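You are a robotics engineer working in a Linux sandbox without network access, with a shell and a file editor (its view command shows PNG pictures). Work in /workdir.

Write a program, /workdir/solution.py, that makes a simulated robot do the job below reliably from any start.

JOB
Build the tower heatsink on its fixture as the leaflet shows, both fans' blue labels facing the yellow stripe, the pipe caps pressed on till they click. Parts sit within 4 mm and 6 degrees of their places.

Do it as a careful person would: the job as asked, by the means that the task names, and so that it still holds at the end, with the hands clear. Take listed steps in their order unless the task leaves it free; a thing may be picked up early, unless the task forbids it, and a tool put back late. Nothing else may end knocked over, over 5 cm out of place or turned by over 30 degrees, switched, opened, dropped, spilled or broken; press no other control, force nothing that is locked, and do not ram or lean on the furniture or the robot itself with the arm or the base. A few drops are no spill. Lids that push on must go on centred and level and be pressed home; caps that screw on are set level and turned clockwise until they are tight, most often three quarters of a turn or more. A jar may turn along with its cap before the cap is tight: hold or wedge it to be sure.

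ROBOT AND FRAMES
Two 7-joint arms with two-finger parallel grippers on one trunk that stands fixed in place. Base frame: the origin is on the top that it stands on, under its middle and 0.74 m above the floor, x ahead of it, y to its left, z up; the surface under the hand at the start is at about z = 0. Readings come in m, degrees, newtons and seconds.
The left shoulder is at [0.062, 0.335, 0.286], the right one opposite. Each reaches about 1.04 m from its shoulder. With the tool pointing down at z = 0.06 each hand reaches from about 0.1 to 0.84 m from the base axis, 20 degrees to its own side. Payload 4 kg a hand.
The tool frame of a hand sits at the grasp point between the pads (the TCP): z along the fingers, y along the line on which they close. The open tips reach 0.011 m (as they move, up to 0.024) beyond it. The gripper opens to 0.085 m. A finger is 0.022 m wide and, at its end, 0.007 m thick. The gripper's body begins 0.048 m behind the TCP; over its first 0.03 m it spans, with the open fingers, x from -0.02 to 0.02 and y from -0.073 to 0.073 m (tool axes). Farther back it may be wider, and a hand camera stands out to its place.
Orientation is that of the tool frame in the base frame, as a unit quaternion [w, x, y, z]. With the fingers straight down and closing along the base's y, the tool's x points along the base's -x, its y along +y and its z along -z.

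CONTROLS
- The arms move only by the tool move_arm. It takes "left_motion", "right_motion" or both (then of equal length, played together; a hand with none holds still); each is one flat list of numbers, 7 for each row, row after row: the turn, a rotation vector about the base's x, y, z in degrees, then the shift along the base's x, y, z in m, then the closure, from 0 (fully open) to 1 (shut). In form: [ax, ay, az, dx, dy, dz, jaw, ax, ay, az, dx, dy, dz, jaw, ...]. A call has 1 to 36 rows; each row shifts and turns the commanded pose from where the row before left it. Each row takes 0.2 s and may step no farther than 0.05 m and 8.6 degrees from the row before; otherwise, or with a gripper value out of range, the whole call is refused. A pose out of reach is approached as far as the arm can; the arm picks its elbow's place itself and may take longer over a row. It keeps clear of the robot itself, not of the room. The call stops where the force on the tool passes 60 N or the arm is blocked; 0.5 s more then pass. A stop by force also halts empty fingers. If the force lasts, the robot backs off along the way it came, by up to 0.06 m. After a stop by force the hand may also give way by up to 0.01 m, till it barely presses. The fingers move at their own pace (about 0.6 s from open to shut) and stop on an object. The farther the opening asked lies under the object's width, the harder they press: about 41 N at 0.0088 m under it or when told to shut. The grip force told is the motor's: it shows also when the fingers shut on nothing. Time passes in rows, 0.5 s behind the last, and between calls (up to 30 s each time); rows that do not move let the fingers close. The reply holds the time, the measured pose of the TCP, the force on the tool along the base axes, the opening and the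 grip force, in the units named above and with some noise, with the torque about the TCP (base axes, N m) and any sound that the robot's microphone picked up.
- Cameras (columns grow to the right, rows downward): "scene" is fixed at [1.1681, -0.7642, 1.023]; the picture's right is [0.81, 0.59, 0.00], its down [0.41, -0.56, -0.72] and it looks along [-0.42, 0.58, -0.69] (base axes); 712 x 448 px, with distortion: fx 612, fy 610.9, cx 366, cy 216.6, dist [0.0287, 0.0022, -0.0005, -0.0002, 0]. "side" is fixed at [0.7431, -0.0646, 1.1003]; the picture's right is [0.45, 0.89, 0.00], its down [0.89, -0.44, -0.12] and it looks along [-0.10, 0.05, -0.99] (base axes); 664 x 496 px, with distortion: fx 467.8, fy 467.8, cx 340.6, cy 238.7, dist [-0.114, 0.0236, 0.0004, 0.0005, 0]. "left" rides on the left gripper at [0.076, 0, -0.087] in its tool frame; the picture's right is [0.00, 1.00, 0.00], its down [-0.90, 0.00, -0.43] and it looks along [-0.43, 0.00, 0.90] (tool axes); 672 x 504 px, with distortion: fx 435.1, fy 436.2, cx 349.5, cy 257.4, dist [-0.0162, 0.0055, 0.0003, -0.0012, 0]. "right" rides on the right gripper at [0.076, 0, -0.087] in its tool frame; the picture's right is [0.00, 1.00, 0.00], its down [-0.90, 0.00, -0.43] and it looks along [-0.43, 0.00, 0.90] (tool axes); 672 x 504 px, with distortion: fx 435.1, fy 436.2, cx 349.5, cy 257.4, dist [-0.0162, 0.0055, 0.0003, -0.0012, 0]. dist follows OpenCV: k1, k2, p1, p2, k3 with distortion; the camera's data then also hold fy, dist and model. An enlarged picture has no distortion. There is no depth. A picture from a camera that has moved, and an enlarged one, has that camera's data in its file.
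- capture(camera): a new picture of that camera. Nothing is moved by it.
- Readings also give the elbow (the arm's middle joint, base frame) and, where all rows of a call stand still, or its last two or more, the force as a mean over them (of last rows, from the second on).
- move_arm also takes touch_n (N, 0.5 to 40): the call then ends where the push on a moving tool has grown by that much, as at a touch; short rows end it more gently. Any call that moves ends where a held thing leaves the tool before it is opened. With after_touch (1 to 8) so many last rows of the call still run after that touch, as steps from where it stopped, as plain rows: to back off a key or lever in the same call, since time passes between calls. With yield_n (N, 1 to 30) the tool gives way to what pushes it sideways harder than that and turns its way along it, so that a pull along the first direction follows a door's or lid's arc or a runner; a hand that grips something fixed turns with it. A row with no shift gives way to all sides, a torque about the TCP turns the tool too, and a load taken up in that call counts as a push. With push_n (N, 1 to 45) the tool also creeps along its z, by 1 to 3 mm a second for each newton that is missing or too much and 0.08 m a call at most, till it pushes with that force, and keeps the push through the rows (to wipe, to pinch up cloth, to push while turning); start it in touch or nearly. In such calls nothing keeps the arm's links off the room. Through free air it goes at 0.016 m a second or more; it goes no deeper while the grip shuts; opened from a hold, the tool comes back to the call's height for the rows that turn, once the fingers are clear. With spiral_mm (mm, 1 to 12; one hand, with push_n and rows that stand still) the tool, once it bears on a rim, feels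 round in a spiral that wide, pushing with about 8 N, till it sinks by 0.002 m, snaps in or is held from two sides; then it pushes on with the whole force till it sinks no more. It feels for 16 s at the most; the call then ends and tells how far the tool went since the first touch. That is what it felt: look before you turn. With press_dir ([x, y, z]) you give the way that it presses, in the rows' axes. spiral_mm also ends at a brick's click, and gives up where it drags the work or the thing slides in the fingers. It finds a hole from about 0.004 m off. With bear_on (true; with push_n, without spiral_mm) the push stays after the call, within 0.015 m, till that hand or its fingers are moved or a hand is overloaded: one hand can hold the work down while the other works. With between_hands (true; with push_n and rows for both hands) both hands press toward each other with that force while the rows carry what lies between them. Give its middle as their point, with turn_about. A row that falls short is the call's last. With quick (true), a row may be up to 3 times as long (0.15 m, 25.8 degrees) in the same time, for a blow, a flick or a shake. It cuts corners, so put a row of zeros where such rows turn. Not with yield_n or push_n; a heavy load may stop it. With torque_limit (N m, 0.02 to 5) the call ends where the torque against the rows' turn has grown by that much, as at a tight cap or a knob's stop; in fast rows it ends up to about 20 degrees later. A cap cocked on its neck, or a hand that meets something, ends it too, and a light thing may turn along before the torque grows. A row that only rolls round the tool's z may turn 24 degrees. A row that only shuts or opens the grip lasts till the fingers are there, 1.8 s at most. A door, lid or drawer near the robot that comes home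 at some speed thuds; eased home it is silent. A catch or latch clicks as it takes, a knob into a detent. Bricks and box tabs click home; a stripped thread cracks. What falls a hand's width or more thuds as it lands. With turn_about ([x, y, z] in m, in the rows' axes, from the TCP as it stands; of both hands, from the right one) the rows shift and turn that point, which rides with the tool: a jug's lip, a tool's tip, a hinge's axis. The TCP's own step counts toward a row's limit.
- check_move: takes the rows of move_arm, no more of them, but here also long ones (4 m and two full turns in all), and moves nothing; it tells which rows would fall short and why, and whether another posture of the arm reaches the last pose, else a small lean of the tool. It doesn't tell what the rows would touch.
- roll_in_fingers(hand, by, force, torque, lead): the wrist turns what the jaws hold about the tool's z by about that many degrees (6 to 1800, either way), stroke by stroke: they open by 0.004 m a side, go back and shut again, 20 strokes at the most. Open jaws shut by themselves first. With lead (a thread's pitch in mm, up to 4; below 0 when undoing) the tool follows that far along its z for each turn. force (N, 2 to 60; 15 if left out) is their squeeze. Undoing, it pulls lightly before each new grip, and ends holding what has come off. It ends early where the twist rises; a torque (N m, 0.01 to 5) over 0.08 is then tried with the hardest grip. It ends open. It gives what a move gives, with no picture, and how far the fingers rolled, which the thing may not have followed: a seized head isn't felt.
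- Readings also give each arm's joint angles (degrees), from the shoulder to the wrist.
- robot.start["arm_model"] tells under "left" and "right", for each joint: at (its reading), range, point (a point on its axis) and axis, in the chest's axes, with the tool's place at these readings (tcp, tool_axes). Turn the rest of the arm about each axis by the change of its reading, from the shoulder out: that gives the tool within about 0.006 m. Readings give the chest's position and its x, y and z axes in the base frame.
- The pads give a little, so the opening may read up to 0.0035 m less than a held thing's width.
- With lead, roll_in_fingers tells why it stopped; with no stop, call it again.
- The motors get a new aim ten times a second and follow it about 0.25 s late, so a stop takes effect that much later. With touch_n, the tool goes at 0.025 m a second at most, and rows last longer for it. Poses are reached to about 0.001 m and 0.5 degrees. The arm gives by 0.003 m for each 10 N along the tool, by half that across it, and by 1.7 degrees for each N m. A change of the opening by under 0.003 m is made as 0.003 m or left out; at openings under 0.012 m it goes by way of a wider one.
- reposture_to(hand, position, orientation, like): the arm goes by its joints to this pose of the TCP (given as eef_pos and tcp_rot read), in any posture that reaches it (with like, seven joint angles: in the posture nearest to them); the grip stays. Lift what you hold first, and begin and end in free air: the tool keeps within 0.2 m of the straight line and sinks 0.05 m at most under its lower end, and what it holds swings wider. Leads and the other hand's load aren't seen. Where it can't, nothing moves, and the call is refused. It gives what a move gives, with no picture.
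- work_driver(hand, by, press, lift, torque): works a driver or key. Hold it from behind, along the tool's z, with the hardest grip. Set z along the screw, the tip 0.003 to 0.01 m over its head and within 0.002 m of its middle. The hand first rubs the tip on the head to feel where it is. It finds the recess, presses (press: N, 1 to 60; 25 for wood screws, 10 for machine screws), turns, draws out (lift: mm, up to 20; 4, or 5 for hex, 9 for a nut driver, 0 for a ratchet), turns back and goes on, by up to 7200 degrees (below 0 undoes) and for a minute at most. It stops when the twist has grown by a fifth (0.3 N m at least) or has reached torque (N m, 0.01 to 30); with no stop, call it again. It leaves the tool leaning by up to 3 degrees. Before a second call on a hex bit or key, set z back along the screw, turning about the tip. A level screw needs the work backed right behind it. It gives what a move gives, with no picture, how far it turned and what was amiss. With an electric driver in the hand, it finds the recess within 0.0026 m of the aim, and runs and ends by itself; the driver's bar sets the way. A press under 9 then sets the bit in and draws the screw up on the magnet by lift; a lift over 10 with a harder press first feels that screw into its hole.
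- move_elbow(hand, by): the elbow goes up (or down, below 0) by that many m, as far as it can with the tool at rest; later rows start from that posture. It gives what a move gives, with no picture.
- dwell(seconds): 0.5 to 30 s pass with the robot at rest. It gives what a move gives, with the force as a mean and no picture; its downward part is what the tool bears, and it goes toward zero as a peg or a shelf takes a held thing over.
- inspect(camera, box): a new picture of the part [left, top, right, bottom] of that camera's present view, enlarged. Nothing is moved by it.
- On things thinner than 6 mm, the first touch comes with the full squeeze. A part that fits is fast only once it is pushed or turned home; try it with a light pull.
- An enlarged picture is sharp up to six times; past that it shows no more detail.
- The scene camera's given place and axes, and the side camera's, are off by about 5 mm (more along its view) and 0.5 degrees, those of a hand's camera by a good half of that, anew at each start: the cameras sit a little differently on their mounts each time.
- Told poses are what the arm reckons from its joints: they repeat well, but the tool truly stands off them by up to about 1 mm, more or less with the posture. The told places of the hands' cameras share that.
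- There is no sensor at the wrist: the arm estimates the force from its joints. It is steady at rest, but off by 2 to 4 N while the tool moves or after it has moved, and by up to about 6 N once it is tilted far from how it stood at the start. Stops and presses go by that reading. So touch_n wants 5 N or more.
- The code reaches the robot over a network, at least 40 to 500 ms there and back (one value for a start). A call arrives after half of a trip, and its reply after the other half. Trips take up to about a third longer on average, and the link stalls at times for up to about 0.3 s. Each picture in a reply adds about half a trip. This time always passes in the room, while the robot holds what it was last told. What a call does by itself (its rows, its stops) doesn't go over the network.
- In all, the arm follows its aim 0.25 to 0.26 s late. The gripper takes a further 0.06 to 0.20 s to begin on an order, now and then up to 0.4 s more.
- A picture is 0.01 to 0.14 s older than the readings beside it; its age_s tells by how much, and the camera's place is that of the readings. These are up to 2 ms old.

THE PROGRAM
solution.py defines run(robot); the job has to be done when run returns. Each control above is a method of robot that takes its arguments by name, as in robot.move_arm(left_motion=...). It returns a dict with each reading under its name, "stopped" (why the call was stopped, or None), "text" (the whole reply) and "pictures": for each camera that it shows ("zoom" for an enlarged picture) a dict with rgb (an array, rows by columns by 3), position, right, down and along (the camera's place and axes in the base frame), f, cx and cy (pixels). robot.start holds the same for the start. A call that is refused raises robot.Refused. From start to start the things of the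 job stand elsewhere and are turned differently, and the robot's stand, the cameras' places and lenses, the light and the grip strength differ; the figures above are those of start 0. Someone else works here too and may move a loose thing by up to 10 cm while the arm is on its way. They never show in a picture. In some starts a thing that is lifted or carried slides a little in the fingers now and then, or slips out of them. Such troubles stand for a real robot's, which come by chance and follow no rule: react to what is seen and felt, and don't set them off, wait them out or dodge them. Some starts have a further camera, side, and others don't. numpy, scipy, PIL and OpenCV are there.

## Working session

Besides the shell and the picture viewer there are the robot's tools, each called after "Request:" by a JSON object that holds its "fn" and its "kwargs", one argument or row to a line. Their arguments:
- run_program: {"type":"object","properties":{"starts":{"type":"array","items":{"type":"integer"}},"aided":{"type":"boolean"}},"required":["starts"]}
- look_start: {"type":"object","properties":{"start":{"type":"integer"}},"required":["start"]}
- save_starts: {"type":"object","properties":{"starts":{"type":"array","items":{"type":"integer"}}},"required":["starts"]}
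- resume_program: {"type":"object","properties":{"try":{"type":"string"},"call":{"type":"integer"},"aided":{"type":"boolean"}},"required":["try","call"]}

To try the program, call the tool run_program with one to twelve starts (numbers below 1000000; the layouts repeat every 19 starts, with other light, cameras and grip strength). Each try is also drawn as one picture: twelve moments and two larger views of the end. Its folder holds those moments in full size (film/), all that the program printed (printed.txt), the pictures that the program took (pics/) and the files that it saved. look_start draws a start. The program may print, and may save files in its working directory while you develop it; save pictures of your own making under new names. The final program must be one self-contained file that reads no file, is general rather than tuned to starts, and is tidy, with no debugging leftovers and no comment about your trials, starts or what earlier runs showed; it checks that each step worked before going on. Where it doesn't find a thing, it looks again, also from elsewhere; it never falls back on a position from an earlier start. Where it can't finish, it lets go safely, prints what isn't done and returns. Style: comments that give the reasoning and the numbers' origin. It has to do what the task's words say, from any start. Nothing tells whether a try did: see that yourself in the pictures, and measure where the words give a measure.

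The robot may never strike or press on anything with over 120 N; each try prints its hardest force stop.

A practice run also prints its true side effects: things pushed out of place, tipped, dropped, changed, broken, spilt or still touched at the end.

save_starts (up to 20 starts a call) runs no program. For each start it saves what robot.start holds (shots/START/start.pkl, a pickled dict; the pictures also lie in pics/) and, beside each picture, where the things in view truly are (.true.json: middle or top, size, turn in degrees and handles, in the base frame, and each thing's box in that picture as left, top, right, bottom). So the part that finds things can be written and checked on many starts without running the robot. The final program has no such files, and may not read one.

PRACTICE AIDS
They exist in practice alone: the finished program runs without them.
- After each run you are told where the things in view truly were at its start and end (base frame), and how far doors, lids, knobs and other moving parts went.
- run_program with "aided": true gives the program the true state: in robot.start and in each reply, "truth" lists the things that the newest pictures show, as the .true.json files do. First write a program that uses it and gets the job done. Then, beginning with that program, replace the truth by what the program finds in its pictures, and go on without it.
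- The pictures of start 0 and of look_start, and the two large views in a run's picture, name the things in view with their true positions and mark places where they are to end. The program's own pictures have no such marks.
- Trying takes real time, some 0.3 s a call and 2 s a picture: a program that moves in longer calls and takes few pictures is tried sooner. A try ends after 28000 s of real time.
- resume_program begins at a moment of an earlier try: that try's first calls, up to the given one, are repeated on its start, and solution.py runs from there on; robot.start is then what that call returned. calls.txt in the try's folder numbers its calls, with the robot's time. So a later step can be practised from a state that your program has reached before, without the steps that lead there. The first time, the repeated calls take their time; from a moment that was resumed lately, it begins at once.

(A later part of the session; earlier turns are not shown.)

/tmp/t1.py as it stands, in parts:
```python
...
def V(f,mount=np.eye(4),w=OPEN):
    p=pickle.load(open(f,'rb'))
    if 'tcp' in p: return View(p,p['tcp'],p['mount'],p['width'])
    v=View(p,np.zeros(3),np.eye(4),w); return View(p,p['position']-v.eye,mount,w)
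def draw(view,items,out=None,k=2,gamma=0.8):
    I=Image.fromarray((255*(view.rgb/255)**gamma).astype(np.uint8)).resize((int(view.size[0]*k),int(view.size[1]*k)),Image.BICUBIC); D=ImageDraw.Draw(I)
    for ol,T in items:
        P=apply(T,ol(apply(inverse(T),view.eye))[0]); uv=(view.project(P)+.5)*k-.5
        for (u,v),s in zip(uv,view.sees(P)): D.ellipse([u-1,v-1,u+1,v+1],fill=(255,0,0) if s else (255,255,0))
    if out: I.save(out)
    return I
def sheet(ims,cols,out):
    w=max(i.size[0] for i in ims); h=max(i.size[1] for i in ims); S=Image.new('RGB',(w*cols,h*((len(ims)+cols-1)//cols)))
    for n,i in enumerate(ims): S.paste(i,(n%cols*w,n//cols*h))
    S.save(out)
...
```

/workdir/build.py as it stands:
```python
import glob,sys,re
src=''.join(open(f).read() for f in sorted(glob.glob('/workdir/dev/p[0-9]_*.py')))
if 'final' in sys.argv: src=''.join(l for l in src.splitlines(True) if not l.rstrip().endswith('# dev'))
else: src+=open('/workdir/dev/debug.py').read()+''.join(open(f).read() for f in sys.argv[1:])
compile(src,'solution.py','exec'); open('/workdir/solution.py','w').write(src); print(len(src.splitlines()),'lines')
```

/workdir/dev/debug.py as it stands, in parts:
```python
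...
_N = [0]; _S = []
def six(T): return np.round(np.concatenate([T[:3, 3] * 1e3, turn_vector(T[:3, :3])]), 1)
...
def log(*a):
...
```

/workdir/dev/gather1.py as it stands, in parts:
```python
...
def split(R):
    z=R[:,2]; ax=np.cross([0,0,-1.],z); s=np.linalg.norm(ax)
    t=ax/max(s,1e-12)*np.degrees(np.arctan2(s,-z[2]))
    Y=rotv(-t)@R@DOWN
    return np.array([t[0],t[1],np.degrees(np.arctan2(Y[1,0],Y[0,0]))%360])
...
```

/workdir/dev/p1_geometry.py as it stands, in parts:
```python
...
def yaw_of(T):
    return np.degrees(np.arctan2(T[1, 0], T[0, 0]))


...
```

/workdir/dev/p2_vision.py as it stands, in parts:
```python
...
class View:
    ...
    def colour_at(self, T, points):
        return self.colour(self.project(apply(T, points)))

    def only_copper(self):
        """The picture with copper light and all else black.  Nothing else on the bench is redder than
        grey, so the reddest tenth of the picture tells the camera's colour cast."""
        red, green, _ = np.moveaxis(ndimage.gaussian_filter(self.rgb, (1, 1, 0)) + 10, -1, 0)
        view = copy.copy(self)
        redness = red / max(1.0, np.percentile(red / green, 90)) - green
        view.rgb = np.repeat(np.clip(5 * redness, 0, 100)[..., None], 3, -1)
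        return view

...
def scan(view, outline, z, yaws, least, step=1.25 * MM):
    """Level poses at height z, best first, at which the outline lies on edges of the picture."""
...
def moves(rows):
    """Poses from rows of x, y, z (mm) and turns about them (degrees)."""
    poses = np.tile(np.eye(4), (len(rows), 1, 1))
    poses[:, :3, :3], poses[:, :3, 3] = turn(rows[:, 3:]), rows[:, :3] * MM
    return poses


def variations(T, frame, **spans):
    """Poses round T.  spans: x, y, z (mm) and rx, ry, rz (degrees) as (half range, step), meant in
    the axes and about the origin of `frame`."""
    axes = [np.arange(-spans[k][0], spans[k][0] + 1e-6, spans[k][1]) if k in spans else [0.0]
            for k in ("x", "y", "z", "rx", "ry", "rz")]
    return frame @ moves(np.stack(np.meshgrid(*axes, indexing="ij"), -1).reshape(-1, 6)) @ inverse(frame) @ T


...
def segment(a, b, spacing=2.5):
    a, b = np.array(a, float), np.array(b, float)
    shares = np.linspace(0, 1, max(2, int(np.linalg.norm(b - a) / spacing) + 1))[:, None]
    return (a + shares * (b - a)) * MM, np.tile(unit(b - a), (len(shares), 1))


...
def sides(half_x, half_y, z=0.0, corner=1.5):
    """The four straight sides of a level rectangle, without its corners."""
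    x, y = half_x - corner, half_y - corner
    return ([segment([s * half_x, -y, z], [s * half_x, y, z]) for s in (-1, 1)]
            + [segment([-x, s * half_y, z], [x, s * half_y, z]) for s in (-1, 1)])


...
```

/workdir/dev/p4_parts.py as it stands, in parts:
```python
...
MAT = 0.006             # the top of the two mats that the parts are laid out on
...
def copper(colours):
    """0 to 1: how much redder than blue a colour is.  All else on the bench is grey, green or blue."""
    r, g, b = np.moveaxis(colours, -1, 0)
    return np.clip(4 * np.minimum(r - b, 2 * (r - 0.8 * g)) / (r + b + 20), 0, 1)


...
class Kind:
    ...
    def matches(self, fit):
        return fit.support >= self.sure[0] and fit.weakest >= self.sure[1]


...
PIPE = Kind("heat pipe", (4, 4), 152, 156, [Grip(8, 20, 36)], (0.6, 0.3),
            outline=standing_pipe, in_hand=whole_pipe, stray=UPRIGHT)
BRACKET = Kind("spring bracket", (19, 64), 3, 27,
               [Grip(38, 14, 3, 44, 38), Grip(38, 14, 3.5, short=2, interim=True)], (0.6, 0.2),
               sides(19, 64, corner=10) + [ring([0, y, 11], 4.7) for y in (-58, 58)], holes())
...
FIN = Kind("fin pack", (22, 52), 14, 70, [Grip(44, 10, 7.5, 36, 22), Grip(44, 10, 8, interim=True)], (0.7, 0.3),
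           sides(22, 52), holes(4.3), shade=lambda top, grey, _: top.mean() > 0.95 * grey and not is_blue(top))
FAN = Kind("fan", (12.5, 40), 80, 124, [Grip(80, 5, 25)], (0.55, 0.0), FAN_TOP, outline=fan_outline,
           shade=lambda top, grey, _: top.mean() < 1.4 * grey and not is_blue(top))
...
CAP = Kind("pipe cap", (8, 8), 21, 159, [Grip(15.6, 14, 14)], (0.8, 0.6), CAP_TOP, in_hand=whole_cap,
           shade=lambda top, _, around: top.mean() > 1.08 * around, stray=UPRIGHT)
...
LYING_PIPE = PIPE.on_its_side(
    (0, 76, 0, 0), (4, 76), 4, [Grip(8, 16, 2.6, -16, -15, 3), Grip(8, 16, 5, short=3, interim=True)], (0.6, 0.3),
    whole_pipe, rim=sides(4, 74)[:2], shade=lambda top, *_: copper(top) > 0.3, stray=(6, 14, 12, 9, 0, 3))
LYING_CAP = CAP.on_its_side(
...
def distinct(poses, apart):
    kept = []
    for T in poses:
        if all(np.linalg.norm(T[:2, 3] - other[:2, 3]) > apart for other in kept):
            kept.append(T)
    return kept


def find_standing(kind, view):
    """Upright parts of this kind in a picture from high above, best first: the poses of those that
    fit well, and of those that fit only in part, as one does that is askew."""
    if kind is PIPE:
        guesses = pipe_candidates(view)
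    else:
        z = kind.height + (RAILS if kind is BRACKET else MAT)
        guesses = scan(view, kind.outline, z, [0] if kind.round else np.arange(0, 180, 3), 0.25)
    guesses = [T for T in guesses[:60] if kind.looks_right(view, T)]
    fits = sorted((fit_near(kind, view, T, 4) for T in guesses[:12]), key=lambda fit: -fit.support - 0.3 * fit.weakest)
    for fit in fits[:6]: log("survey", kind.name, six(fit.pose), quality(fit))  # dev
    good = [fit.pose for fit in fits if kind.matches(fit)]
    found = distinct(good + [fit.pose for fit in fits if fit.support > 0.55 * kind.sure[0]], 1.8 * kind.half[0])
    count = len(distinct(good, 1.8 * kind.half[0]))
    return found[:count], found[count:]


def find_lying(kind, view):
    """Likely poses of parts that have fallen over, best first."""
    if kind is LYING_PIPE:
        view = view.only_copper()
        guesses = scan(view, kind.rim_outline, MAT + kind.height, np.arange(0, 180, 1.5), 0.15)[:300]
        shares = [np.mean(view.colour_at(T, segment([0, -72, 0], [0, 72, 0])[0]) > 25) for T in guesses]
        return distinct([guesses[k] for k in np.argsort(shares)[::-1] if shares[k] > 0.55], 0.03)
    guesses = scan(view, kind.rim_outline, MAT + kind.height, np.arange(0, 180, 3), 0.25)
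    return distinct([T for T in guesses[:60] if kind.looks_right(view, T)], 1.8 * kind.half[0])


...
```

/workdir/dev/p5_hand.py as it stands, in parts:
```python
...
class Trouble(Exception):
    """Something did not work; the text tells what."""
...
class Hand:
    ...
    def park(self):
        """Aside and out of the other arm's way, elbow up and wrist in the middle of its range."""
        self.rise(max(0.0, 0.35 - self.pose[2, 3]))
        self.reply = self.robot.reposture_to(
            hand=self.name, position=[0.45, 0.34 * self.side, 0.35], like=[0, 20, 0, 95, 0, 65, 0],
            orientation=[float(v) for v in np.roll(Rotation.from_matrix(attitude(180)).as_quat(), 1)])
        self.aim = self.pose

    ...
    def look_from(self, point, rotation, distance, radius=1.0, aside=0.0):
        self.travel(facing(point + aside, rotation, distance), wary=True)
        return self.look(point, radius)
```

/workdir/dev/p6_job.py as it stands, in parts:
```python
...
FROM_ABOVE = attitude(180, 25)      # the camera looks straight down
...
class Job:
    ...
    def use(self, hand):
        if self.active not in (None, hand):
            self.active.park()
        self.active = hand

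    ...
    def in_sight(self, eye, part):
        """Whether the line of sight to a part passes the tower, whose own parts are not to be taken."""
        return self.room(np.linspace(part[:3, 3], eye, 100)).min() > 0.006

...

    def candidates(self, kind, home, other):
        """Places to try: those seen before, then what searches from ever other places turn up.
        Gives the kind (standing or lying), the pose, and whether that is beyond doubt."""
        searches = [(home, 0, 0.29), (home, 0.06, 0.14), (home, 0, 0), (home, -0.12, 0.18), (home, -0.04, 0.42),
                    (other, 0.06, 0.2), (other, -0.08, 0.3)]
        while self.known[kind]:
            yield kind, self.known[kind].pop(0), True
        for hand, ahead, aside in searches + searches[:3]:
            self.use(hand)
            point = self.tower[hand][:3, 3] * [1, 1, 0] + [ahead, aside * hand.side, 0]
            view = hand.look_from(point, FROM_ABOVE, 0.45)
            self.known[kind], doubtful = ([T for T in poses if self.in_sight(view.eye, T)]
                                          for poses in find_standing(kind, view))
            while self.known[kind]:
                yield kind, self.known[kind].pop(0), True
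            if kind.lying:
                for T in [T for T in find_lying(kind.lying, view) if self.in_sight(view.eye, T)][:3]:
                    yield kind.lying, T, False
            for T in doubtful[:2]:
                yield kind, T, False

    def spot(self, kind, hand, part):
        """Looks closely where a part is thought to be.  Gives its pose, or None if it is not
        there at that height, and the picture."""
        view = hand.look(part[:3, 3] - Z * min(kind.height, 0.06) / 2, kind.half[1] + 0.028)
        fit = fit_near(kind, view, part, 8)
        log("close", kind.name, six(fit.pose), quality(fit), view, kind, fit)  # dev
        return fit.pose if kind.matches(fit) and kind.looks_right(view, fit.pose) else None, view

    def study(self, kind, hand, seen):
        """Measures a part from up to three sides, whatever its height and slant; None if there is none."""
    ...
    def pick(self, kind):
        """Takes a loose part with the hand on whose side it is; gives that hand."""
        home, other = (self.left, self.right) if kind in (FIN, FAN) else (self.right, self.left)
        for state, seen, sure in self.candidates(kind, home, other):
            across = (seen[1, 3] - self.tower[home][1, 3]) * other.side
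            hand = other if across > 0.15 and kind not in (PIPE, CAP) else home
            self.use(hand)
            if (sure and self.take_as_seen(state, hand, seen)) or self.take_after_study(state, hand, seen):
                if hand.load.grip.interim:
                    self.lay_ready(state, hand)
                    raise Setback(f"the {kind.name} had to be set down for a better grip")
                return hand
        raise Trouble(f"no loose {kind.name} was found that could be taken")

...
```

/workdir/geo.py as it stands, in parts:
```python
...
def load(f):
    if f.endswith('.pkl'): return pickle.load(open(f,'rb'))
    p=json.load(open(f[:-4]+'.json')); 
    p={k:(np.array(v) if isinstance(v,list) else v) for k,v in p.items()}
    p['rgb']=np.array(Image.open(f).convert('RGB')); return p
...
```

```bash
cd /workdir; cat > /tmp/t20.py <<'E'
exec(open('/tmp/t1.py').read())
cases=[(2,34,'r'),(6,50,'r'),(13,35,'r'),(7,85,'r'),(2,46,'l'),(6,62,'l'),(13,47,'l'),(7,97,'l')]
ims=[]
for s,n,h in cases:
    v=V(f'/workdir/runs/016_start{s}/v{n:03d}.pkl'); items=[]
    for kind in ((PIPE,CAP) if h=='r' else (FAN,)):
        t=time.time(); g,d=find_standing(kind,v); t1=time.time(); L=find_lying(kind.lying,v); t2=time.time()
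        print(s,kind.name,'%.1f %.1f s'%(t1-t,t2-t1),'good',[tuple(np.round(T[:2,3]*1e3).astype(int).tolist()) for T in g],'doubt',[tuple(np.round(T[:2,3]*1e3).astype(int).tolist()) for T in d[:3]],'\n     lying',[(*np.round(T[:2,3]*1e3).astype(int).tolist(),int(yaw_of(T))) for T in L[:5]])
        items+=[(kind.lying.rim_outline,T) for T in L[:3]]+[(kind.outline,T) for T in g]
    ims.append(draw(v,items,k=1.2))
sheet(ims[:4],2,'/tmp/a.png'); sheet(ims[4:],2,'/tmp/b.png')
E
python3 /tmp/t20.py
```

```text
2 heat pipe 0.4 0.8 s good [(515, -423), (515, -374)] doubt [(551, -116)] 
     lying [(526, -167, 169), (521, -451, 178), (520, -493, 178)]
2 pipe cap 1.0 0.6 s good [(585, -420), (539, -241), (587, -380), (584, -340)] doubt [(530, -470), (530, -331), (511, -470)] 
     lying [(622, -413, 0), (622, -464, 0), (550, -115, 174), (521, -119, 87), (601, -208, 0)]
6 heat pipe 0.5 0.8 s good [] doubt [(515, -291), (551, -72)] 
     lying [(553, -222, 154), (460, -278, 15), (511, -441, 177), (513, -394, 177)]
6 pipe cap 1.0 0.6 s good [(559, -392)] doubt [(571, -161), (522, -423), (504, -421)] 
     lying [(617, -368, 0), (462, -220, 99), (616, -417, 0), (564, -298, 108), (478, -24, 0)]
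13 heat pipe 0.8 0.8 s good [(618, -324)] doubt [(516, -444), (550, -327), (397, -292)] 
     lying [(520, -493, 0), (520, -448, 0)]
13 pipe cap 1.0 0.6 s good [] doubt [(601, -299), (543, -216), (530, -471)] 
     lying [(609, -302, 53), (622, -414, 0), (622, -464, 0), (410, -242, 59), (475, -12, 0)]
7 heat pipe 0.4 0.9 s good [(565, -411)] doubt [(565, -294), (561, -190), (568, -146)] 
     lying [(558, -169, 1), (571, -129, 174), (559, -201, 3)]
7 pipe cap 1.0 0.6 s good [] doubt [(634, -288), (580, -419), (635, -330)] 
     lying [(673, -412, 177), (577, 39, 0), (673, -363, 177), (524, 39, 0), (603, -237, 29)]
2 fan 1.4 0.6 s good [(529, 184), (501, 182)] doubt [(551, 9), (561, 295), (477, 150)] 
     lying [(570, 116, 0), (626, 487, 0), (587, 191, 0), (512, 3, 78), (446, 132, 0)]
6 fan 1.4 0.6 s good [(499, 110), (538, 211)] doubt [(476, 212), (562, 343)] 
     lying [(499, 377, 21), (569, 165, 0), (446, 204, 0), (624, 537, 0), (527, 45, 0)]
13 fan 1.4 0.6 s good [] doubt [(538, 163)] 
     lying [(629, 273, 48), (570, 116, 0), (528, -4, 0), (627, 487, 0), (514, 296, 0)]
7 fan 1.5 0.6 s good [] doubt [(541, 354), (398, 226), (608, 348)] 
     lying [(435, 173, 51), (635, 216, 87), (677, 538, 0), (577, 46, 0), (554, 361, 0)]
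```

View /tmp/a.png

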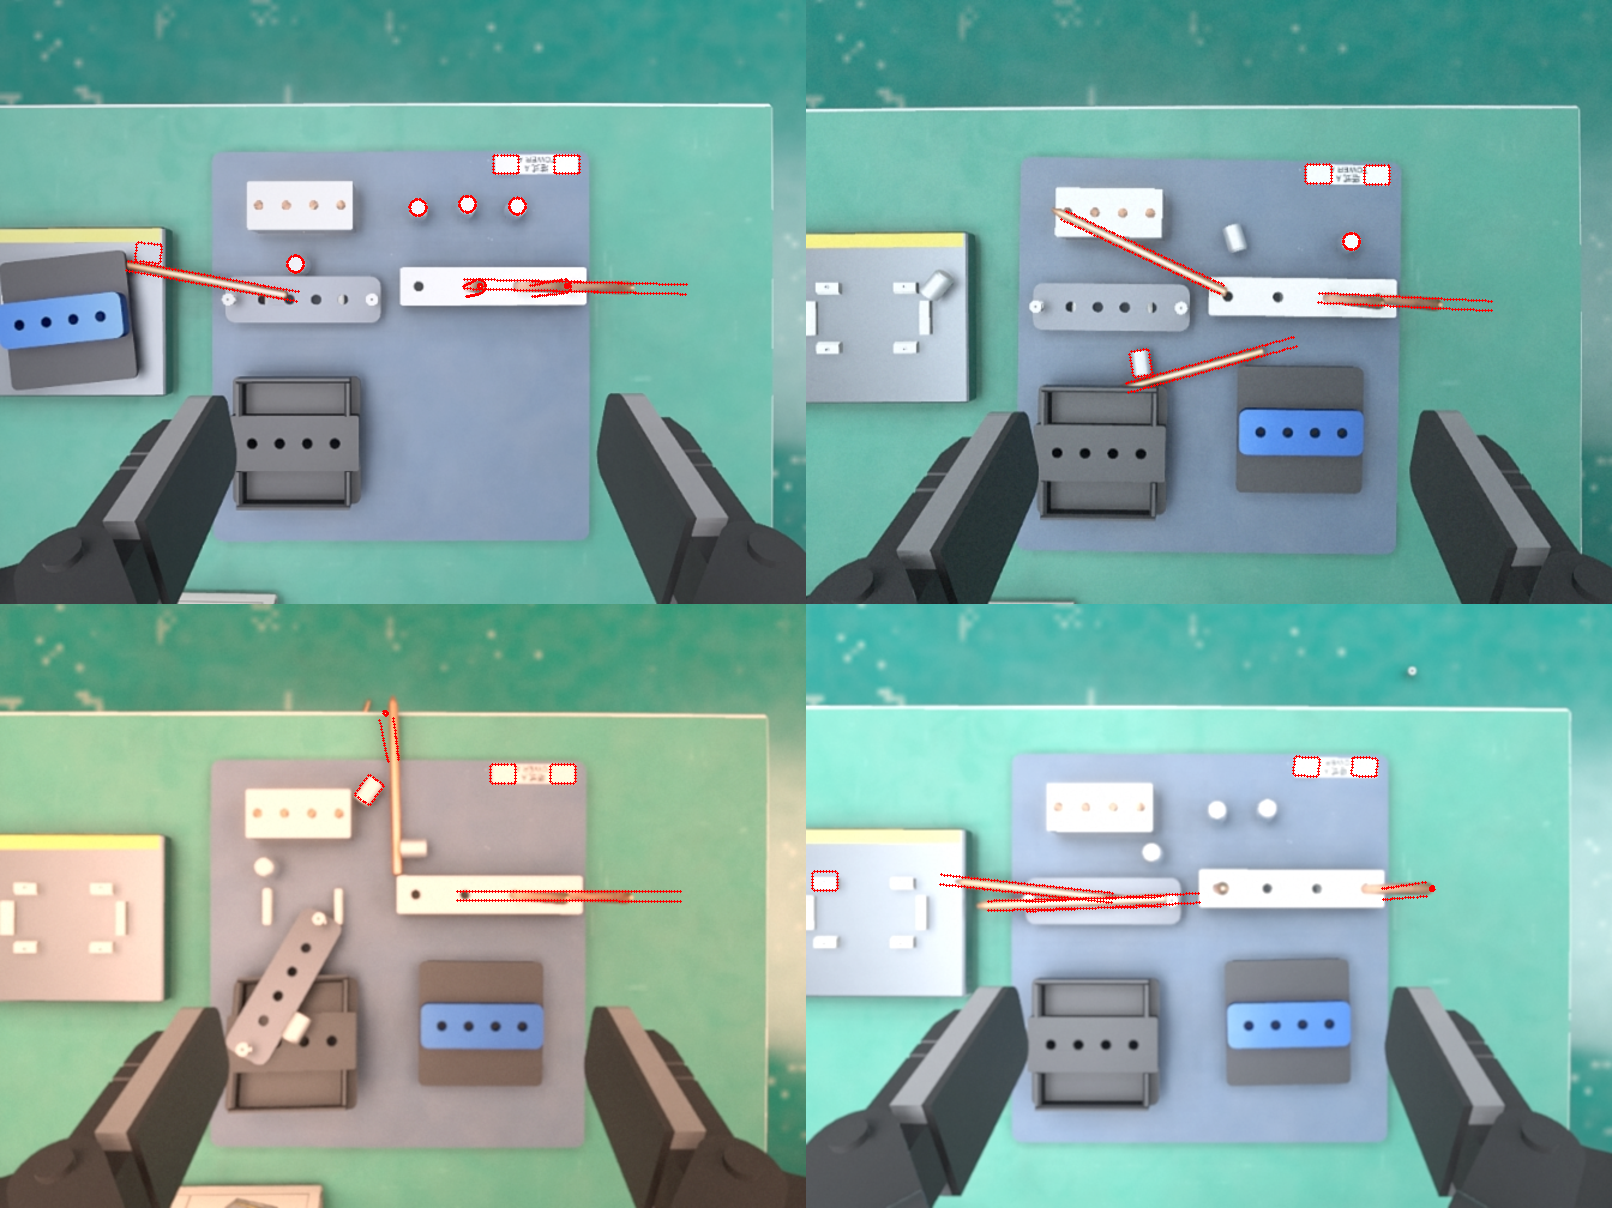

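View /tmp/b.png

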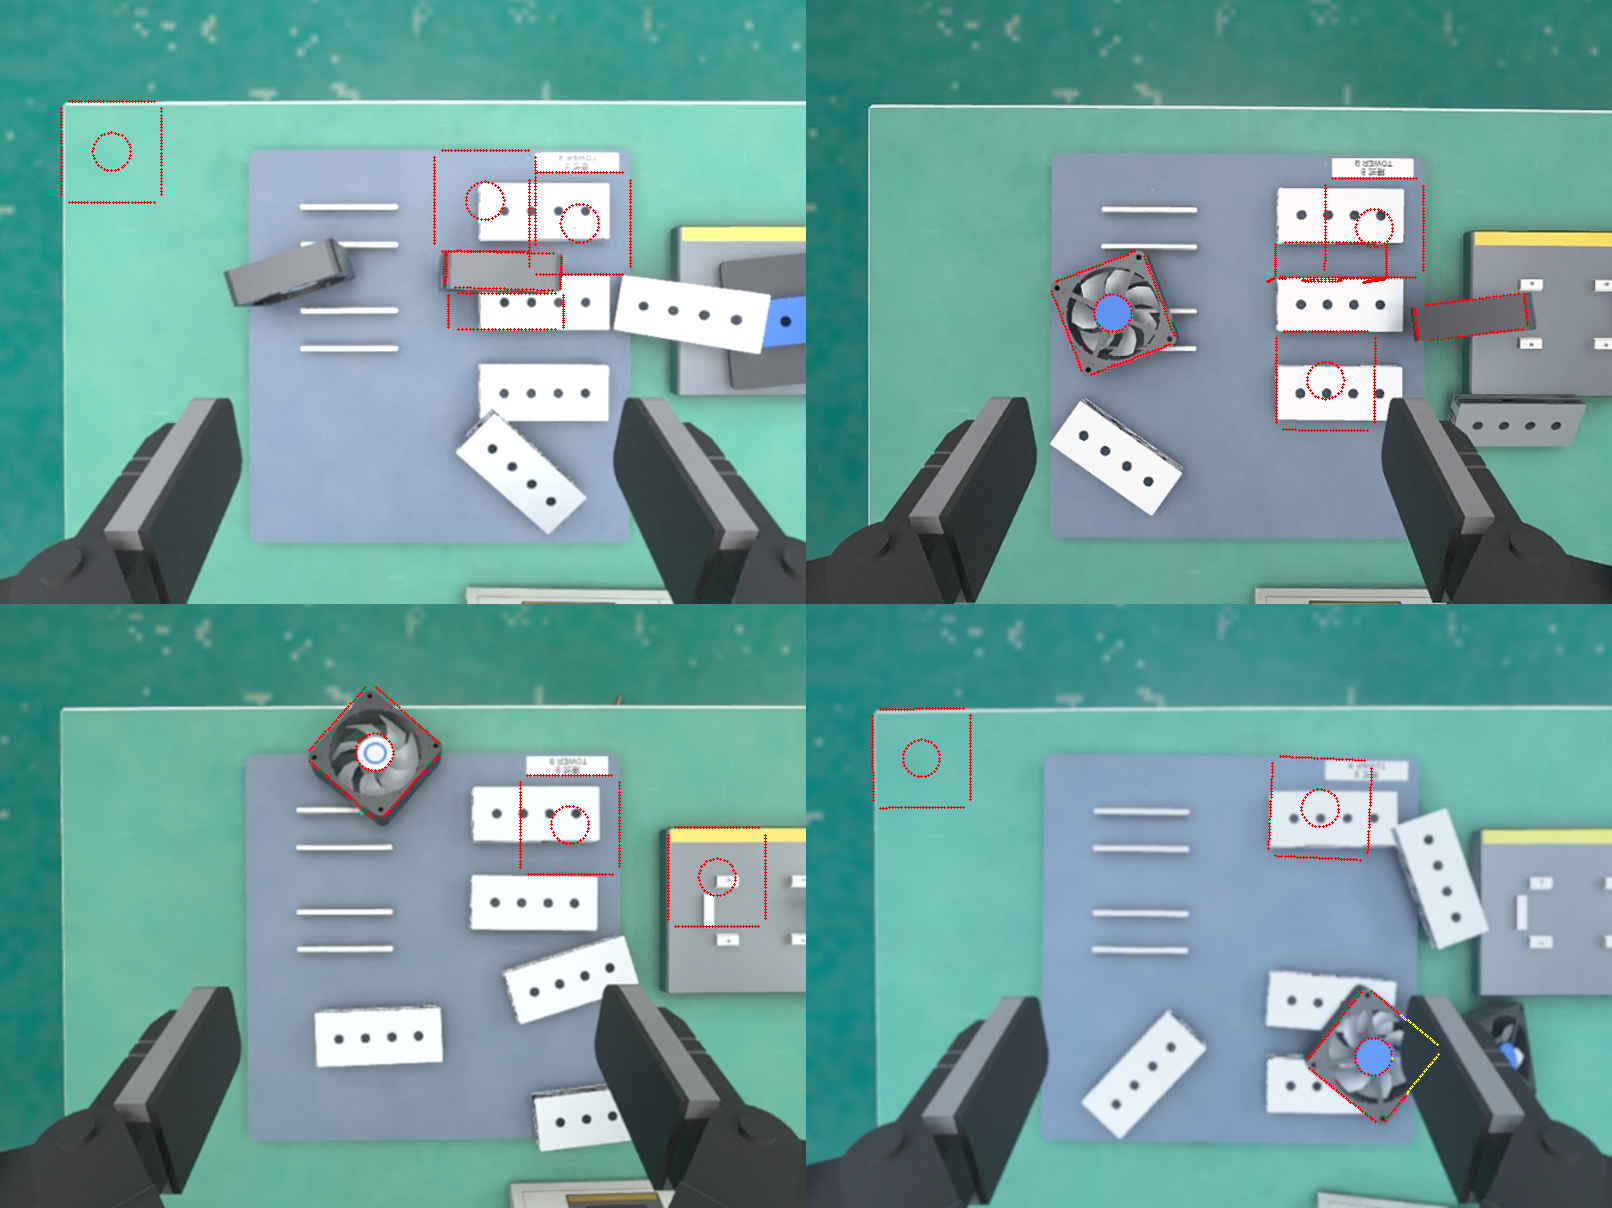

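```bash
cd /workdir; cat > /tmp/t21.py <<'E'
exec(open('/tmp/t1.py').read())
ims=[]
for f in ('016_start13/v035','016_start13/v036','016_start7/v085','015_start16/v041'):
    v=V(f'/workdir/runs/{f}.pkl'); c=v.only_copper(); 
    kind=LYING_PIPE
    g=scan(c, kind.rim_outline, MAT + kind.height, np.arange(0, 180, 1.5), 0.15)[:300]
    sh=[np.mean(c.colour_at(T, segment([0, -72, 0], [0, 72, 0])[0]) > 25) for T in g]
    print(f,len(g),[(np.round(g[k][:2,3]*1e3),round(sh[k],2),int(k)) for k in np.argsort(sh)[::-1][:4]])
    c.rgb=c.rgb*2.5
    ims.append(draw(c,[],k=0.9))
sheet(ims,2,'/tmp/a.png')
E
python3 /tmp/t21.py
```

```text
016_start13/v035 106 [(array([ 520., -493.]), np.float64(0.71), 2), (array([ 520., -463.]), np.float64(0.71), 4), (array([ 520., -471.]), np.float64(0.71), 3), (array([ 520., -478.]), np.float64(0.71), 5)]
016_start13/v036 51 [(array([ 568., -323.]), np.float64(0.72), 3), (array([ 583., -327.]), np.float64(0.69), 2), (array([ 517., -439.]), np.float64(0.59), 7), (array([ 513., -459.]), np.float64(0.59), 10)]
016_start7/v085 10 [(array([ 558., -169.]), np.float64(1.0), 0), (array([ 569., -141.]), np.float64(1.0), 1), (array([ 568., -151.]), np.float64(1.0), 2), (array([ 571., -129.]), np.float64(0.91), 3)]
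015_start16/v041 34 [(array([473.,  59.]), np.float64(0.93), 0), (array([479.,  43.]), np.float64(0.84), 1), (array([491.,  14.]), np.float64(0.66), 2), (array([479., 100.]), np.float64(0.59), 4)]
```

View /tmp/a.png

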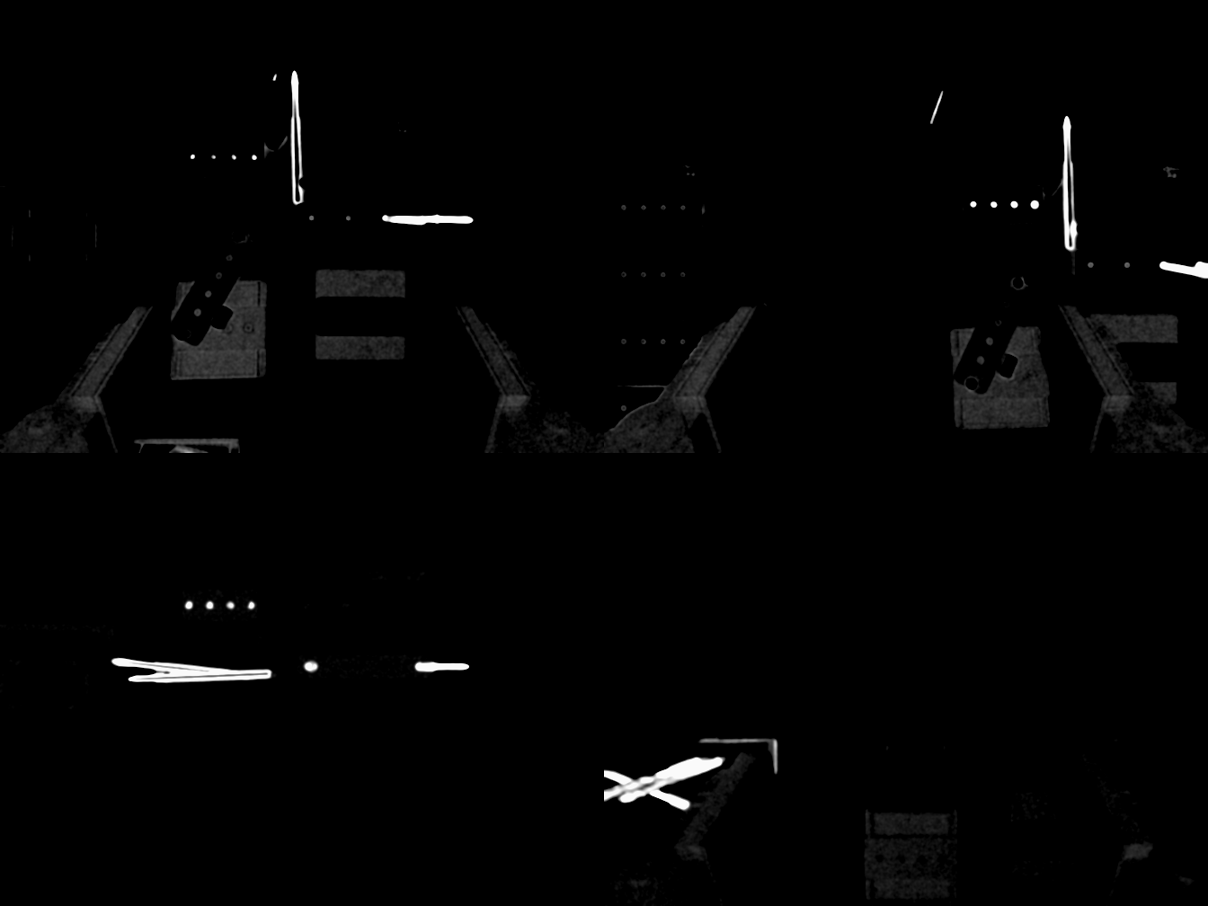

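```bash
cd /workdir; python3 - <<'E'
s=open('dev/p2_vision.py').read()
s=s.replace('''        redness = red / max(1.0, np.percentile(red / green, 90)) - green
''','''        redness = ndimage.grey_closing(red / max(1.0, np.percentile(red / green, 90)) - green, 9)     # over highlights
''')
open('dev/p2_vision.py','w').write(s)
s=open('dev/p4_parts.py').read()
s=s.replace("whole_pipe, rim=sides(4, 74)[:2], shade=lambda top, *_: copper(top) > 0.3, stray","whole_pipe, rim=sides(4, 74)[:2], stray")
s=s.replace('''    good = [fit.pose for fit in fits if kind.matches(fit)]
    found = distinct(good + [fit.pose for fit in fits if fit.support > 0.55 * kind.sure[0]], 1.8 * kind.half[0])
    count = len(distinct(good, 1.8 * kind.half[0]))
    return found[:count], found[count:]
''','''    good = distinct([fit.pose for fit in fits if fit.support > 0.62], 1.8 * kind.half[0])
    return good, distinct(good + [fit.pose for fit in fits if fit.support > 0.38], 1.8 * kind.half[0])[len(good):]
''')
s=s.replace('''        view = view.only_copper()
        guesses = scan(view, kind.rim_outline, MAT + kind.height, np.arange(0, 180, 1.5), 0.15)[:300]
        shares = [np.mean(view.colour_at(T, segment([0, -72, 0], [0, 72, 0])[0]) > 25) for T in guesses]
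        return distinct([guesses[k] for k in np.argsort(shares)[::-1] if shares[k] > 0.55], 0.03)
''','''        view, axis = view.only_copper(), segment([0, -82, 0], [0, 82, 0])[0]
        guesses = scan(view, kind.rim_outline, MAT + kind.height, np.arange(0, 180, 1.5), 0.15)[:30]
        guesses = [slid for T in guesses for slid in variations(T, T, y=(60, 4))]       # its flanks do not fix it lengthwise
        shares = [np.average(view.colour_at(T, axis)[:, 0] > 25, weights=0.2 - np.abs(axis[:, 1])) for T in guesses]
        return distinct([guesses[k] for k in np.argsort(shares)[::-1] if shares[k] > 0.55], 0.035)
''')
open('dev/p4_parts.py','w').write(s)
s=open('dev/p6_job.py').read()
a=s.index('    def candidates('); b=s.index('    def spot(')
s=s[:a]+'''    def candidates(self, kind, home, other):
        """Places to try: those seen before, then what searches from ever other places turn up.
        Gives the kind (standing or lying), the pose, and whether it was seen clearly."""
        searches = [(home, 0, 0.29), (home, 0.06, 0.14), (home, 0, 0), (home, -0.12, 0.18), (home, -0.04, 0.42),
                    (other, 0.06, 0.2), (other, -0.08, 0.3)]
        while self.known[kind]:
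            yield kind, self.known[kind].pop(0), True
        tried = defaultdict(list)
        for hand, ahead, aside in searches:
            self.use(hand)
            point = self.tower[hand][:3, 3] * [1, 1, 0] + [ahead, aside * hand.side, 0]
            view = hand.look_from(point, FROM_ABOVE, 0.45)
            good, doubtful = find_standing(kind, view)
            self.known[kind] = [T for T in good if self.in_sight(view.eye, T)]
            while self.known[kind]:
                yield kind, self.known[kind].pop(0), True
            for state, poses, most in ((kind.lying, kind.lying and find_lying(kind.lying, view), 4), (kind, doubtful, 2)):
                for T in [T for T in (poses or [])[:most + 2] if self.in_sight(view.eye, T)][:most]:
                    if all(np.linalg.norm(T[:3, 3] - before[:3, 3]) > 0.005 for before in tried[state]):
                        tried[state].append(T)
                        yield state, T, False

'''+s[b:]
s=s.replace('''        raise Trouble(f"no loose {kind.name} was found that could be taken")''','''        raise Missing(f"no loose {kind.name} was found that could be taken")''')
open('dev/p6_job.py','w').write(s)
E
sed -i 's/raise Missing(/raise Trouble(/' dev/p6_job.py
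python3 /tmp/t20.py | grep -A1 "heat pipe"
cat > /tmp/mkcase.py <<'E'
import pickle,sys,re,numpy as np
from scipy.spatial.transform import Rotation
def case(run,call,views):
    d=f'/workdir/runs/{run}/'
    t=[float(l.split()[1]) for l in open(d+'calls.txt') if l.split() and l.split()[0]==str(call)][0]
    m={}; tw={}
    for l in open(d+'log.txt'):
        if l.startswith('cal'):
            a=re.findall(r'\[([^\]]*)\]',l); n=l.split()[1]
            v=[list(map(float,x.split())) for x in a]; m[n]=v[0]; tw[n]=v[1]
    for n,k in views.items():
        M=pickle.load(open(d+f'v{k:03d}.pkl','rb'))['mount']; m[n]=[*(M[:3,3]*1e3).tolist(),*Rotation.from_matrix(M[:3,:3]).as_rotvec(degrees=True).tolist()]
    return t,m,tw
C=[case('016_start2',206,dict(right=34,left=46)),case('016_start6',237,dict(right=50,left=62)),case('016_start13',212,dict(right=35,left=47)),case('016_start7',339,dict(right=85,left=97))]
open('/workdir/dev/cases.py','w').write('\nCASES = '+repr(C)+'''
def restored(robot):
    job = Job(robot)
    t, m, tw = min(CASES, key=lambda c: abs(c[0] - robot.start["time"]))
    for h in (job.left, job.right):
        h.mount = moves(np.array([m[h.name]]))[0]; job.tower[h] = moves(np.array([tw[h.name]]))[0]
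    if "pictures" not in robot.start or "left" not in robot.start["pictures"] or "right" not in robot.start["pictures"]:
        robot.start["pictures"] = {n: robot.capture(camera=n)["pictures"][n] for n in ("left", "right")}
    job.active = job.left
    return job
''')
print([c[0] for c in C])
E
python3 /tmp/mkcase.py
cat > dev/gather2.py <<'E'

def run(robot):
    job = restored(robot)
    for hand, kinds in ((job.right, (PIPE, CAP, BRACKET)), (job.left, (FAN, FIN))):
        job.use(hand)
        point = job.tower[hand][:3, 3] * [1, 1, 0] + [0.0, 0.2 * hand.side, 0]
        view = hand.look_from(point, FROM_ABOVE, 0.45)
        for kind in kinds:
            good, doubt = find_standing(kind, view)
            todo = [(kind, T) for T in (good[-2:] if kind in (FIN, CAP) else good[:1] if kind is not PIPE else []) + doubt[:2 if kind in (FIN, FAN) else 0]]
            if kind.lying:
                todo += [(kind.lying, T) for T in find_lying(kind.lying, view)[:{CAP: 5, PIPE: 3, FAN: 2}[kind]]]
            for state, T in todo:
                first = _N[0] + 1
                r = job.study(state, hand, T)
                log("STUDY", kind.name, state is not kind, first, _N[0], six(T).tolist(), r is not None)
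        log("TRUTH", [(t["name"], t["centre"], t["yaw"], t["tilt"]) for t in robot.capture(camera=hand.name).get("truth", [])])
    job.active.park()
E
python3 build.py dev/cases.py dev/gather2.py
```

```text
2 heat pipe 0.5 1.1 s good [(515, -423), (515, -374)] doubt [(551, -116)] 
     lying [(527, -162, 169), (521, -456, 178), (534, -127, 169), (521, -198, 169), (520, -492, 178)]
--
6 heat pipe 0.5 0.9 s good [] doubt [(515, -291)] 
     lying [(554, -221, 154), (569, -188, 154), (565, 64, 0), (538, -253, 154), (457, -267, 14)]
--
13 heat pipe 0.8 1.1 s good [(618, -324)] doubt [(516, -444), (397, -292)] 
     lying [(611, -323, 91), (647, -322, 91), (575, -324, 91), (520, -462, 0), (520, -499, 0)]
--
7 heat pipe 0.4 1.0 s good [(565, -411)] doubt [(565, -294), (561, -190), (568, -146)] 
     lying [(568, -156, 174), (559, -192, 1), (572, -120, 174), (576, -83, 174)]
[544.6, 536.2, 540.0, 940.9]
1426 lines
```

```bash
cd /workdir; sed -i 's/if shares\[k\] > 0.55\], 0.035)/if shares[k] > 0.55], 0.075)/' dev/p4_parts.py; python3 build.py dev/cases.py dev/gather2.py
```

```text
1426 lines
```

Request:
{"fn": "resume_program", "kwargs": {
  "try": "016_start6",
  "call": 237,
  "aided": true
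}}

```text
start 6: the program crashed; ended at 541 s after 6 calls; force stops 0; side effects: none; picture: runs/017_start6/film.png
truly, at the start (base frame, m): base block middle [0.585, -0.195, 0.018], turned 90.0 degrees; spring bracket middle [0.51, -0.195, 0.021], turned 90.0 degrees; fan cradle middle [0.395, -0.19, 0.021], turned 90.0 degrees; tower fan middle [0.57, 0.35, 0.046], turned 90.0 degrees; tower fan middle [0.485, 0.35, 0.046], turned 90.0 degrees; fin pack middle [0.581, 0.19, 0.013], turned 90.0 degrees; fin pack middle [0.507, 0.19, 0.013], turned 90.0 degrees; fin pack middle [0.433, 0.19, 0.013], turned 90.0 degrees; fin pack middle [0.359, 0.19, 0.013], turned 90.0 degrees; fin pack middle [0.385, 0.35, 0.013], turned 90.0 degrees; top cover middle [0.41, -0.35, 0.015], turned 90.0 degrees; short heat pipe middle [0.52, -0.41, 0.082], turned 90.0 degrees; short heat pipe middle [0.52, -0.37, 0.082], turned 90.0 degrees; short heat pipe middle [0.52, -0.33, 0.082], turned 90.0 degrees; short heat pipe middle [0.52, -0.29, 0.082], turned 90.0 degrees; pipe cap middle [0.585, -0.41, 0.017], turned 90.0 degrees
truly, at the end (base frame, m): base block middle [0.582, -0.199, 0.018], turned 89.0 degrees; spring bracket middle [0.507, -0.197, 0.021], turned 89.0 degrees; fan cradle middle [0.392, -0.19, 0.021], turned 89.0 degrees; tower fan middle [0.499, 0.374, 0.029], turned 111.0 degrees; tower fan middle [0.498, 0.095, 0.056], turned 90.0 degrees; fin pack middle [0.581, 0.19, 0.013], turned 90.0 degrees; fin pack middle [0.507, 0.19, 0.013], turned 90.0 degrees; fin pack middle [0.433, 0.19, 0.013], turned 90.0 degrees; fin pack middle [0.41, 0.042, 0.016], turned 90.0 degrees; fin pack middle [0.378, 0.376, 0.013], turned 55.0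 degrees; top cover middle [0.405, -0.351, 0.015], turned 89.0 degrees; short heat pipe middle [0.511, -0.411, 0.082], turned 95.0 degrees; short heat pipe middle [0.512, -0.375, 0.082], turned 89.0 degrees; short heat pipe middle [0.451, -0.249, 0.01], turned -165.0 degrees; short heat pipe middle [0.552, -0.223, 0.033], turned 152.0 degrees; pipe cap middle [0.559, -0.392, 0.017], turned 74.0 degrees
Traceback (most recent call last):
  File "solution.py", line 1423, in run
    r = job.study(state, hand, T)
  File "solution.py", line 1057, in study
    if len(views) < 3 and self.in_sight((tool @ CAMERA)[:3, 3], seen) and self.hand_fits(tool, OPEN):
                                                                          ~~~~~~~~~~~~~~^^^^^^^^^^^^
  File "solution.py", line 1016, in hand_fits
    balls = hand_balls(opening)
            ^^^^^^^^^^
NameError: name 'hand_balls' is not defined
```

```bash
cd /workdir; python3 - <<'E'
s=open('dev/p1_geometry.py').read()
assert s.endswith("    return np.array(boxes)\n")
s+='''

def hand_balls(width):
    """Balls (centre in the tool's frame, radius) round the knuckles, the palm, the wrist and the camera."""
    return np.array([[0, s * (width / 2 + 0.018), -0.035, 0.02] for s in (-1, 1)]
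                    + [[0, s * 0.03, -0.065, 0.03] for s in (-1, 1)]
                    + [[0, 0, -0.11, 0.045], [0, 0, -0.17, 0.05], [0, 0, -0.25, 0.06], [0.076, 0, -0.1, 0.033]])
'''
open('dev/p1_geometry.py','w').write(s)
E
python3 build.py dev/cases.py dev/gather2.py; python3 -m pyflakes solution.py 2>&1 | head
```

```text
1433 lines
python3.13: No module named pyflakes
```

Request:
{"fn": "resume_program", "kwargs": {
  "try": "016_start6",
  "call": 237,
  "aided": true
}}

```text
start 6: the program crashed; ended at 606 s after 36 calls; force stops 0; side effects: none; picture: runs/018_start6/film.png
truly, at the start (base frame, m): base block middle [0.585, -0.195, 0.018], turned 90.0 degrees; spring bracket middle [0.51, -0.195, 0.021], turned 90.0 degrees; fan cradle middle [0.395, -0.19, 0.021], turned 90.0 degrees; tower fan middle [0.57, 0.35, 0.046], turned 90.0 degrees; tower fan middle [0.485, 0.35, 0.046], turned 90.0 degrees; fin pack middle [0.581, 0.19, 0.013], turned 90.0 degrees; fin pack middle [0.507, 0.19, 0.013], turned 90.0 degrees; fin pack middle [0.433, 0.19, 0.013], turned 90.0 degrees; fin pack middle [0.359, 0.19, 0.013], turned 90.0 degrees; fin pack middle [0.385, 0.35, 0.013], turned 90.0 degrees; top cover middle [0.41, -0.35, 0.015], turned 90.0 degrees; short heat pipe middle [0.52, -0.41, 0.082], turned 90.0 degrees; short heat pipe middle [0.52, -0.37, 0.082], turned 90.0 degrees; short heat pipe middle [0.52, -0.33, 0.082], turned 90.0 degrees; short heat pipe middle [0.52, -0.29, 0.082], turned 90.0 degrees; pipe cap middle [0.585, -0.41, 0.017], turned 90.0 degrees
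truly, at the end (base frame, m): base block middle [0.582, -0.199, 0.018], turned 89.0 degrees; spring bracket middle [0.507, -0.197, 0.021], turned 89.0 degrees; fan cradle middle [0.392, -0.19, 0.021], turned 89.0 degrees; tower fan middle [0.499, 0.374, 0.029], turned 111.0 degrees; tower fan middle [0.498, 0.095, 0.056], turned 90.0 degrees; fin pack middle [0.581, 0.19, 0.013], turned 90.0 degrees; fin pack middle [0.507, 0.19, 0.013], turned 90.0 degrees; fin pack middle [0.433, 0.19, 0.013], turned 90.0 degrees; fin pack middle [0.41, 0.042, 0.016], turned 90.0 degrees; fin pack middle [0.378, 0.376, 0.013], turned 55.0 degrees; top cover middle [0.405, -0.351, 0.015], turned 89.0 degrees; short heat pipe middle [0.511, -0.411, 0.082], turned 95.0 degrees; short heat pipe middle [0.512, -0.375, 0.082], turned 89.0 degrees; short heat pipe middle [0.451, -0.249, 0.01], turned -165.0 degrees; short heat pipe middle [0.552, -0.223, 0.033], turned 152.0 degrees; pipe cap middle [0.559, -0.392, 0.017], turned 74.0 degrees
Traceback (most recent call last):
  File "solution.py", line 1430, in run
    r = job.study(state, hand, T)
  File "solution.py", line 1068, in study
    fit = fit_askew(kind, views, seen)
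  File "solution.py", line 745, in fit_askew
    starts = [home_in(coarse, kind.outline, guess, kind.stray)]
              ~~~~~~~^^^^^^^^^^^^^^^^^^^^^^^^^^^^^^^^^^^^^^^^^
  File "solution.py", line 292, in home_in
    best = ranked(views, outline, poses, blur * MM)[:40]
           ~~~~~~^^^^^^^^^^^^^^^^^^^^^^^^^^^^^^^^^^
  File "solution.py", line 251, in ranked
    model, tangents, line = outline(apply(inverse(poses[middle]), view.eye))
                            ~~~~~~~^^^^^^^^^^^^^^^^^^^^^^^^^^^^^^^^^^^^^^^^^
  File "solution.py", line 416, in edges
    points, tangents, line = outline(apply(inverse(upright), eye))
                             ~~~~~~~^^^^^^^^^^^^^^^^^^^^^^^^^^^^^^
  File "solution.py", line 542, in cap_side
    bore = [ring([0, 0, -21], 4.3, 24)] * (eye[2] < -0.05)
           ~~~~~~~~~~~~~~~~~~~~~~~~~~~~~^~~~~~~~~~~~~~~~~~
TypeError: can't multiply sequence by non-int of type 'numpy.bool'
```

```bash
cd /workdir; sed -i 's/\[ring(\[0, 0, -21\], 4.3, 24)\] \* (eye\[2\] < -0.05)/[ring([0, 0, -21], 4.3, 24)] if eye[2] < -0.05 else []/' dev/p4_parts.py; grep -v "^      mv\|^survey" runs/018_start6/log.txt | cut -c1-260; python3 build.py dev/cases.py dev/gather2.py
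```

```text
askew heat pipe True [ 554.3 -224.    10.     0.     0.   154.5] 3 [ 551.  -223.8   31.8    1.2   -0.2  -26. ] q 0.42/0.22 #4
STUDY heat pipe True 2 4 [554.3, -224.0, 10.0, 0.0, 0.0, 154.5] False
askew heat pipe True [ 511.4 -438.8   10.     0.     0.   177. ] 3 [ 508.  -418.7  -11.8    3.    -0.    -7.8] q 0.20/0.00 #7
STUDY heat pipe True 5 7 [511.4, -438.8, 10.0, 0.0, 0.0, 177.0] False
askew heat pipe True [ 456.4 -267.6   10.     0.     0.    15. ] 3 [ 465.6 -296.    15.     0.9    0.1   14.4] q 0.25/0.03 #10
STUDY heat pipe True 8 10 [456.4, -267.6, 10.0, 0.0, 0.0, 15.0] False
askew pipe cap False [ 559.  -391.3   27.     0.     0.     0. ] 3 [ 559.6 -391.4   28.3    0.     0.     0. ] q 0.57/0.50 #13
STUDY pipe cap False 11 13 [559.0, -391.3, 27.0, 0.0, 0.0, 0.0] False
1433 lines
```

Request:
{"fn": "resume_program", "kwargs": {
  "try": "016_start6",
  "call": 237,
  "aided": true
}}

```text
start 6: the program crashed; ended at 633 s after 46 calls; force stops 0; side effects: none; picture: runs/019_start6/film.png
truly, at the start (base frame, m): base block middle [0.585, -0.195, 0.018], turned 90.0 degrees; spring bracket middle [0.51, -0.195, 0.021], turned 90.0 degrees; fan cradle middle [0.395, -0.19, 0.021], turned 90.0 degrees; tower fan middle [0.57, 0.35, 0.046], turned 90.0 degrees; tower fan middle [0.485, 0.35, 0.046], turned 90.0 degrees; fin pack middle [0.581, 0.19, 0.013], turned 90.0 degrees; fin pack middle [0.507, 0.19, 0.013], turned 90.0 degrees; fin pack middle [0.433, 0.19, 0.013], turned 90.0 degrees; fin pack middle [0.359, 0.19, 0.013], turned 90.0 degrees; fin pack middle [0.385, 0.35, 0.013], turned 90.0 degrees; top cover middle [0.41, -0.35, 0.015], turned 90.0 degrees; short heat pipe middle [0.52, -0.41, 0.082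], turned 90.0 degrees; short heat pipe middle [0.52, -0.37, 0.082], turned 90.0 degrees; short heat pipe middle [0.52, -0.33, 0.082], turned 90.0 degrees; short heat pipe middle [0.52, -0.29, 0.082], turned 90.0 degrees; pipe cap middle [0.585, -0.41, 0.017], turned 90.0 degrees
truly, at the end (base frame, m): base block middle [0.582, -0.199, 0.018], turned 89.0 degrees; spring bracket middle [0.507, -0.197, 0.021], turned 89.0 degrees; fan cradle middle [0.392, -0.19, 0.021], turned 89.0 degrees; tower fan middle [0.499, 0.374, 0.029], turned 111.0 degrees; tower fan middle [0.498, 0.095, 0.056], turned 90.0 degrees; fin pack middle [0.581, 0.19, 0.013], turned 90.0 degrees; fin pack middle [0.507, 0.19, 0.013], turned 90.0 degrees; fin pack middle [0.433, 0.19, 0.013], turned 90.0 degrees; fin pack middle [0.41, 0.042, 0.016], turned 90.0 degrees; fin pack middle [0.378, 0.376, 0.013], turned 55.0 degrees; top cover middle [0.405, -0.351, 0.015], turned 89.0 degrees; short heat pipe middle [0.511, -0.411, 0.082], turned 95.0 degrees; short heat pipe middle [0.512, -0.375, 0.082], turned 89.0 degrees; short heat pipe middle [0.451, -0.249, 0.01], turned -165.0 degrees; short heat pipe middle [0.552, -0.223, 0.033], turned 152.0 degrees; pipe cap middle [0.559, -0.392, 0.017], turned 74.0 degrees
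Traceback (most recent call last):
  File "solution.py", line 1430, in run
    r = job.study(state, hand, T)
  File "solution.py", line 1065, in study
    views.append(hand.look_from(seen[:3, 3], rotation, 0.35, kind.half[1] + 0.035))
                 ~~~~~~~~~~~~~~^^^^^^^^^^^^^^^^^^^^^^^^^^^^^^^^^^^^^^^^^^^^^^^^^^^
  File "solution.py", line 931, in look_from
    self.travel(facing(point + aside, rotation, distance), wary=True)
    ~~~~~~~~~~~^^^^^^^^^^^^^^^^^^^^^^^^^^^^^^^^^^^^^^^^^^^^^^^^^^^^^^
  File "solution.py", line 872, in travel
    self.go(*way, *[target] * (not wary), rest=2, **options)
    ~~~~~~~^^^^^^^^^^^^^^^^^^^^^^^^^^^^^^^^^^^^^^^^^^^^^^^^^
  File "solution.py", line 848, in go
    raise Setback(f"the {self.name} arm was held up ({self.reply['stopped'] or 'out of reach'})")
<run_path>.Setback: the right arm was held up (out of reach)
```

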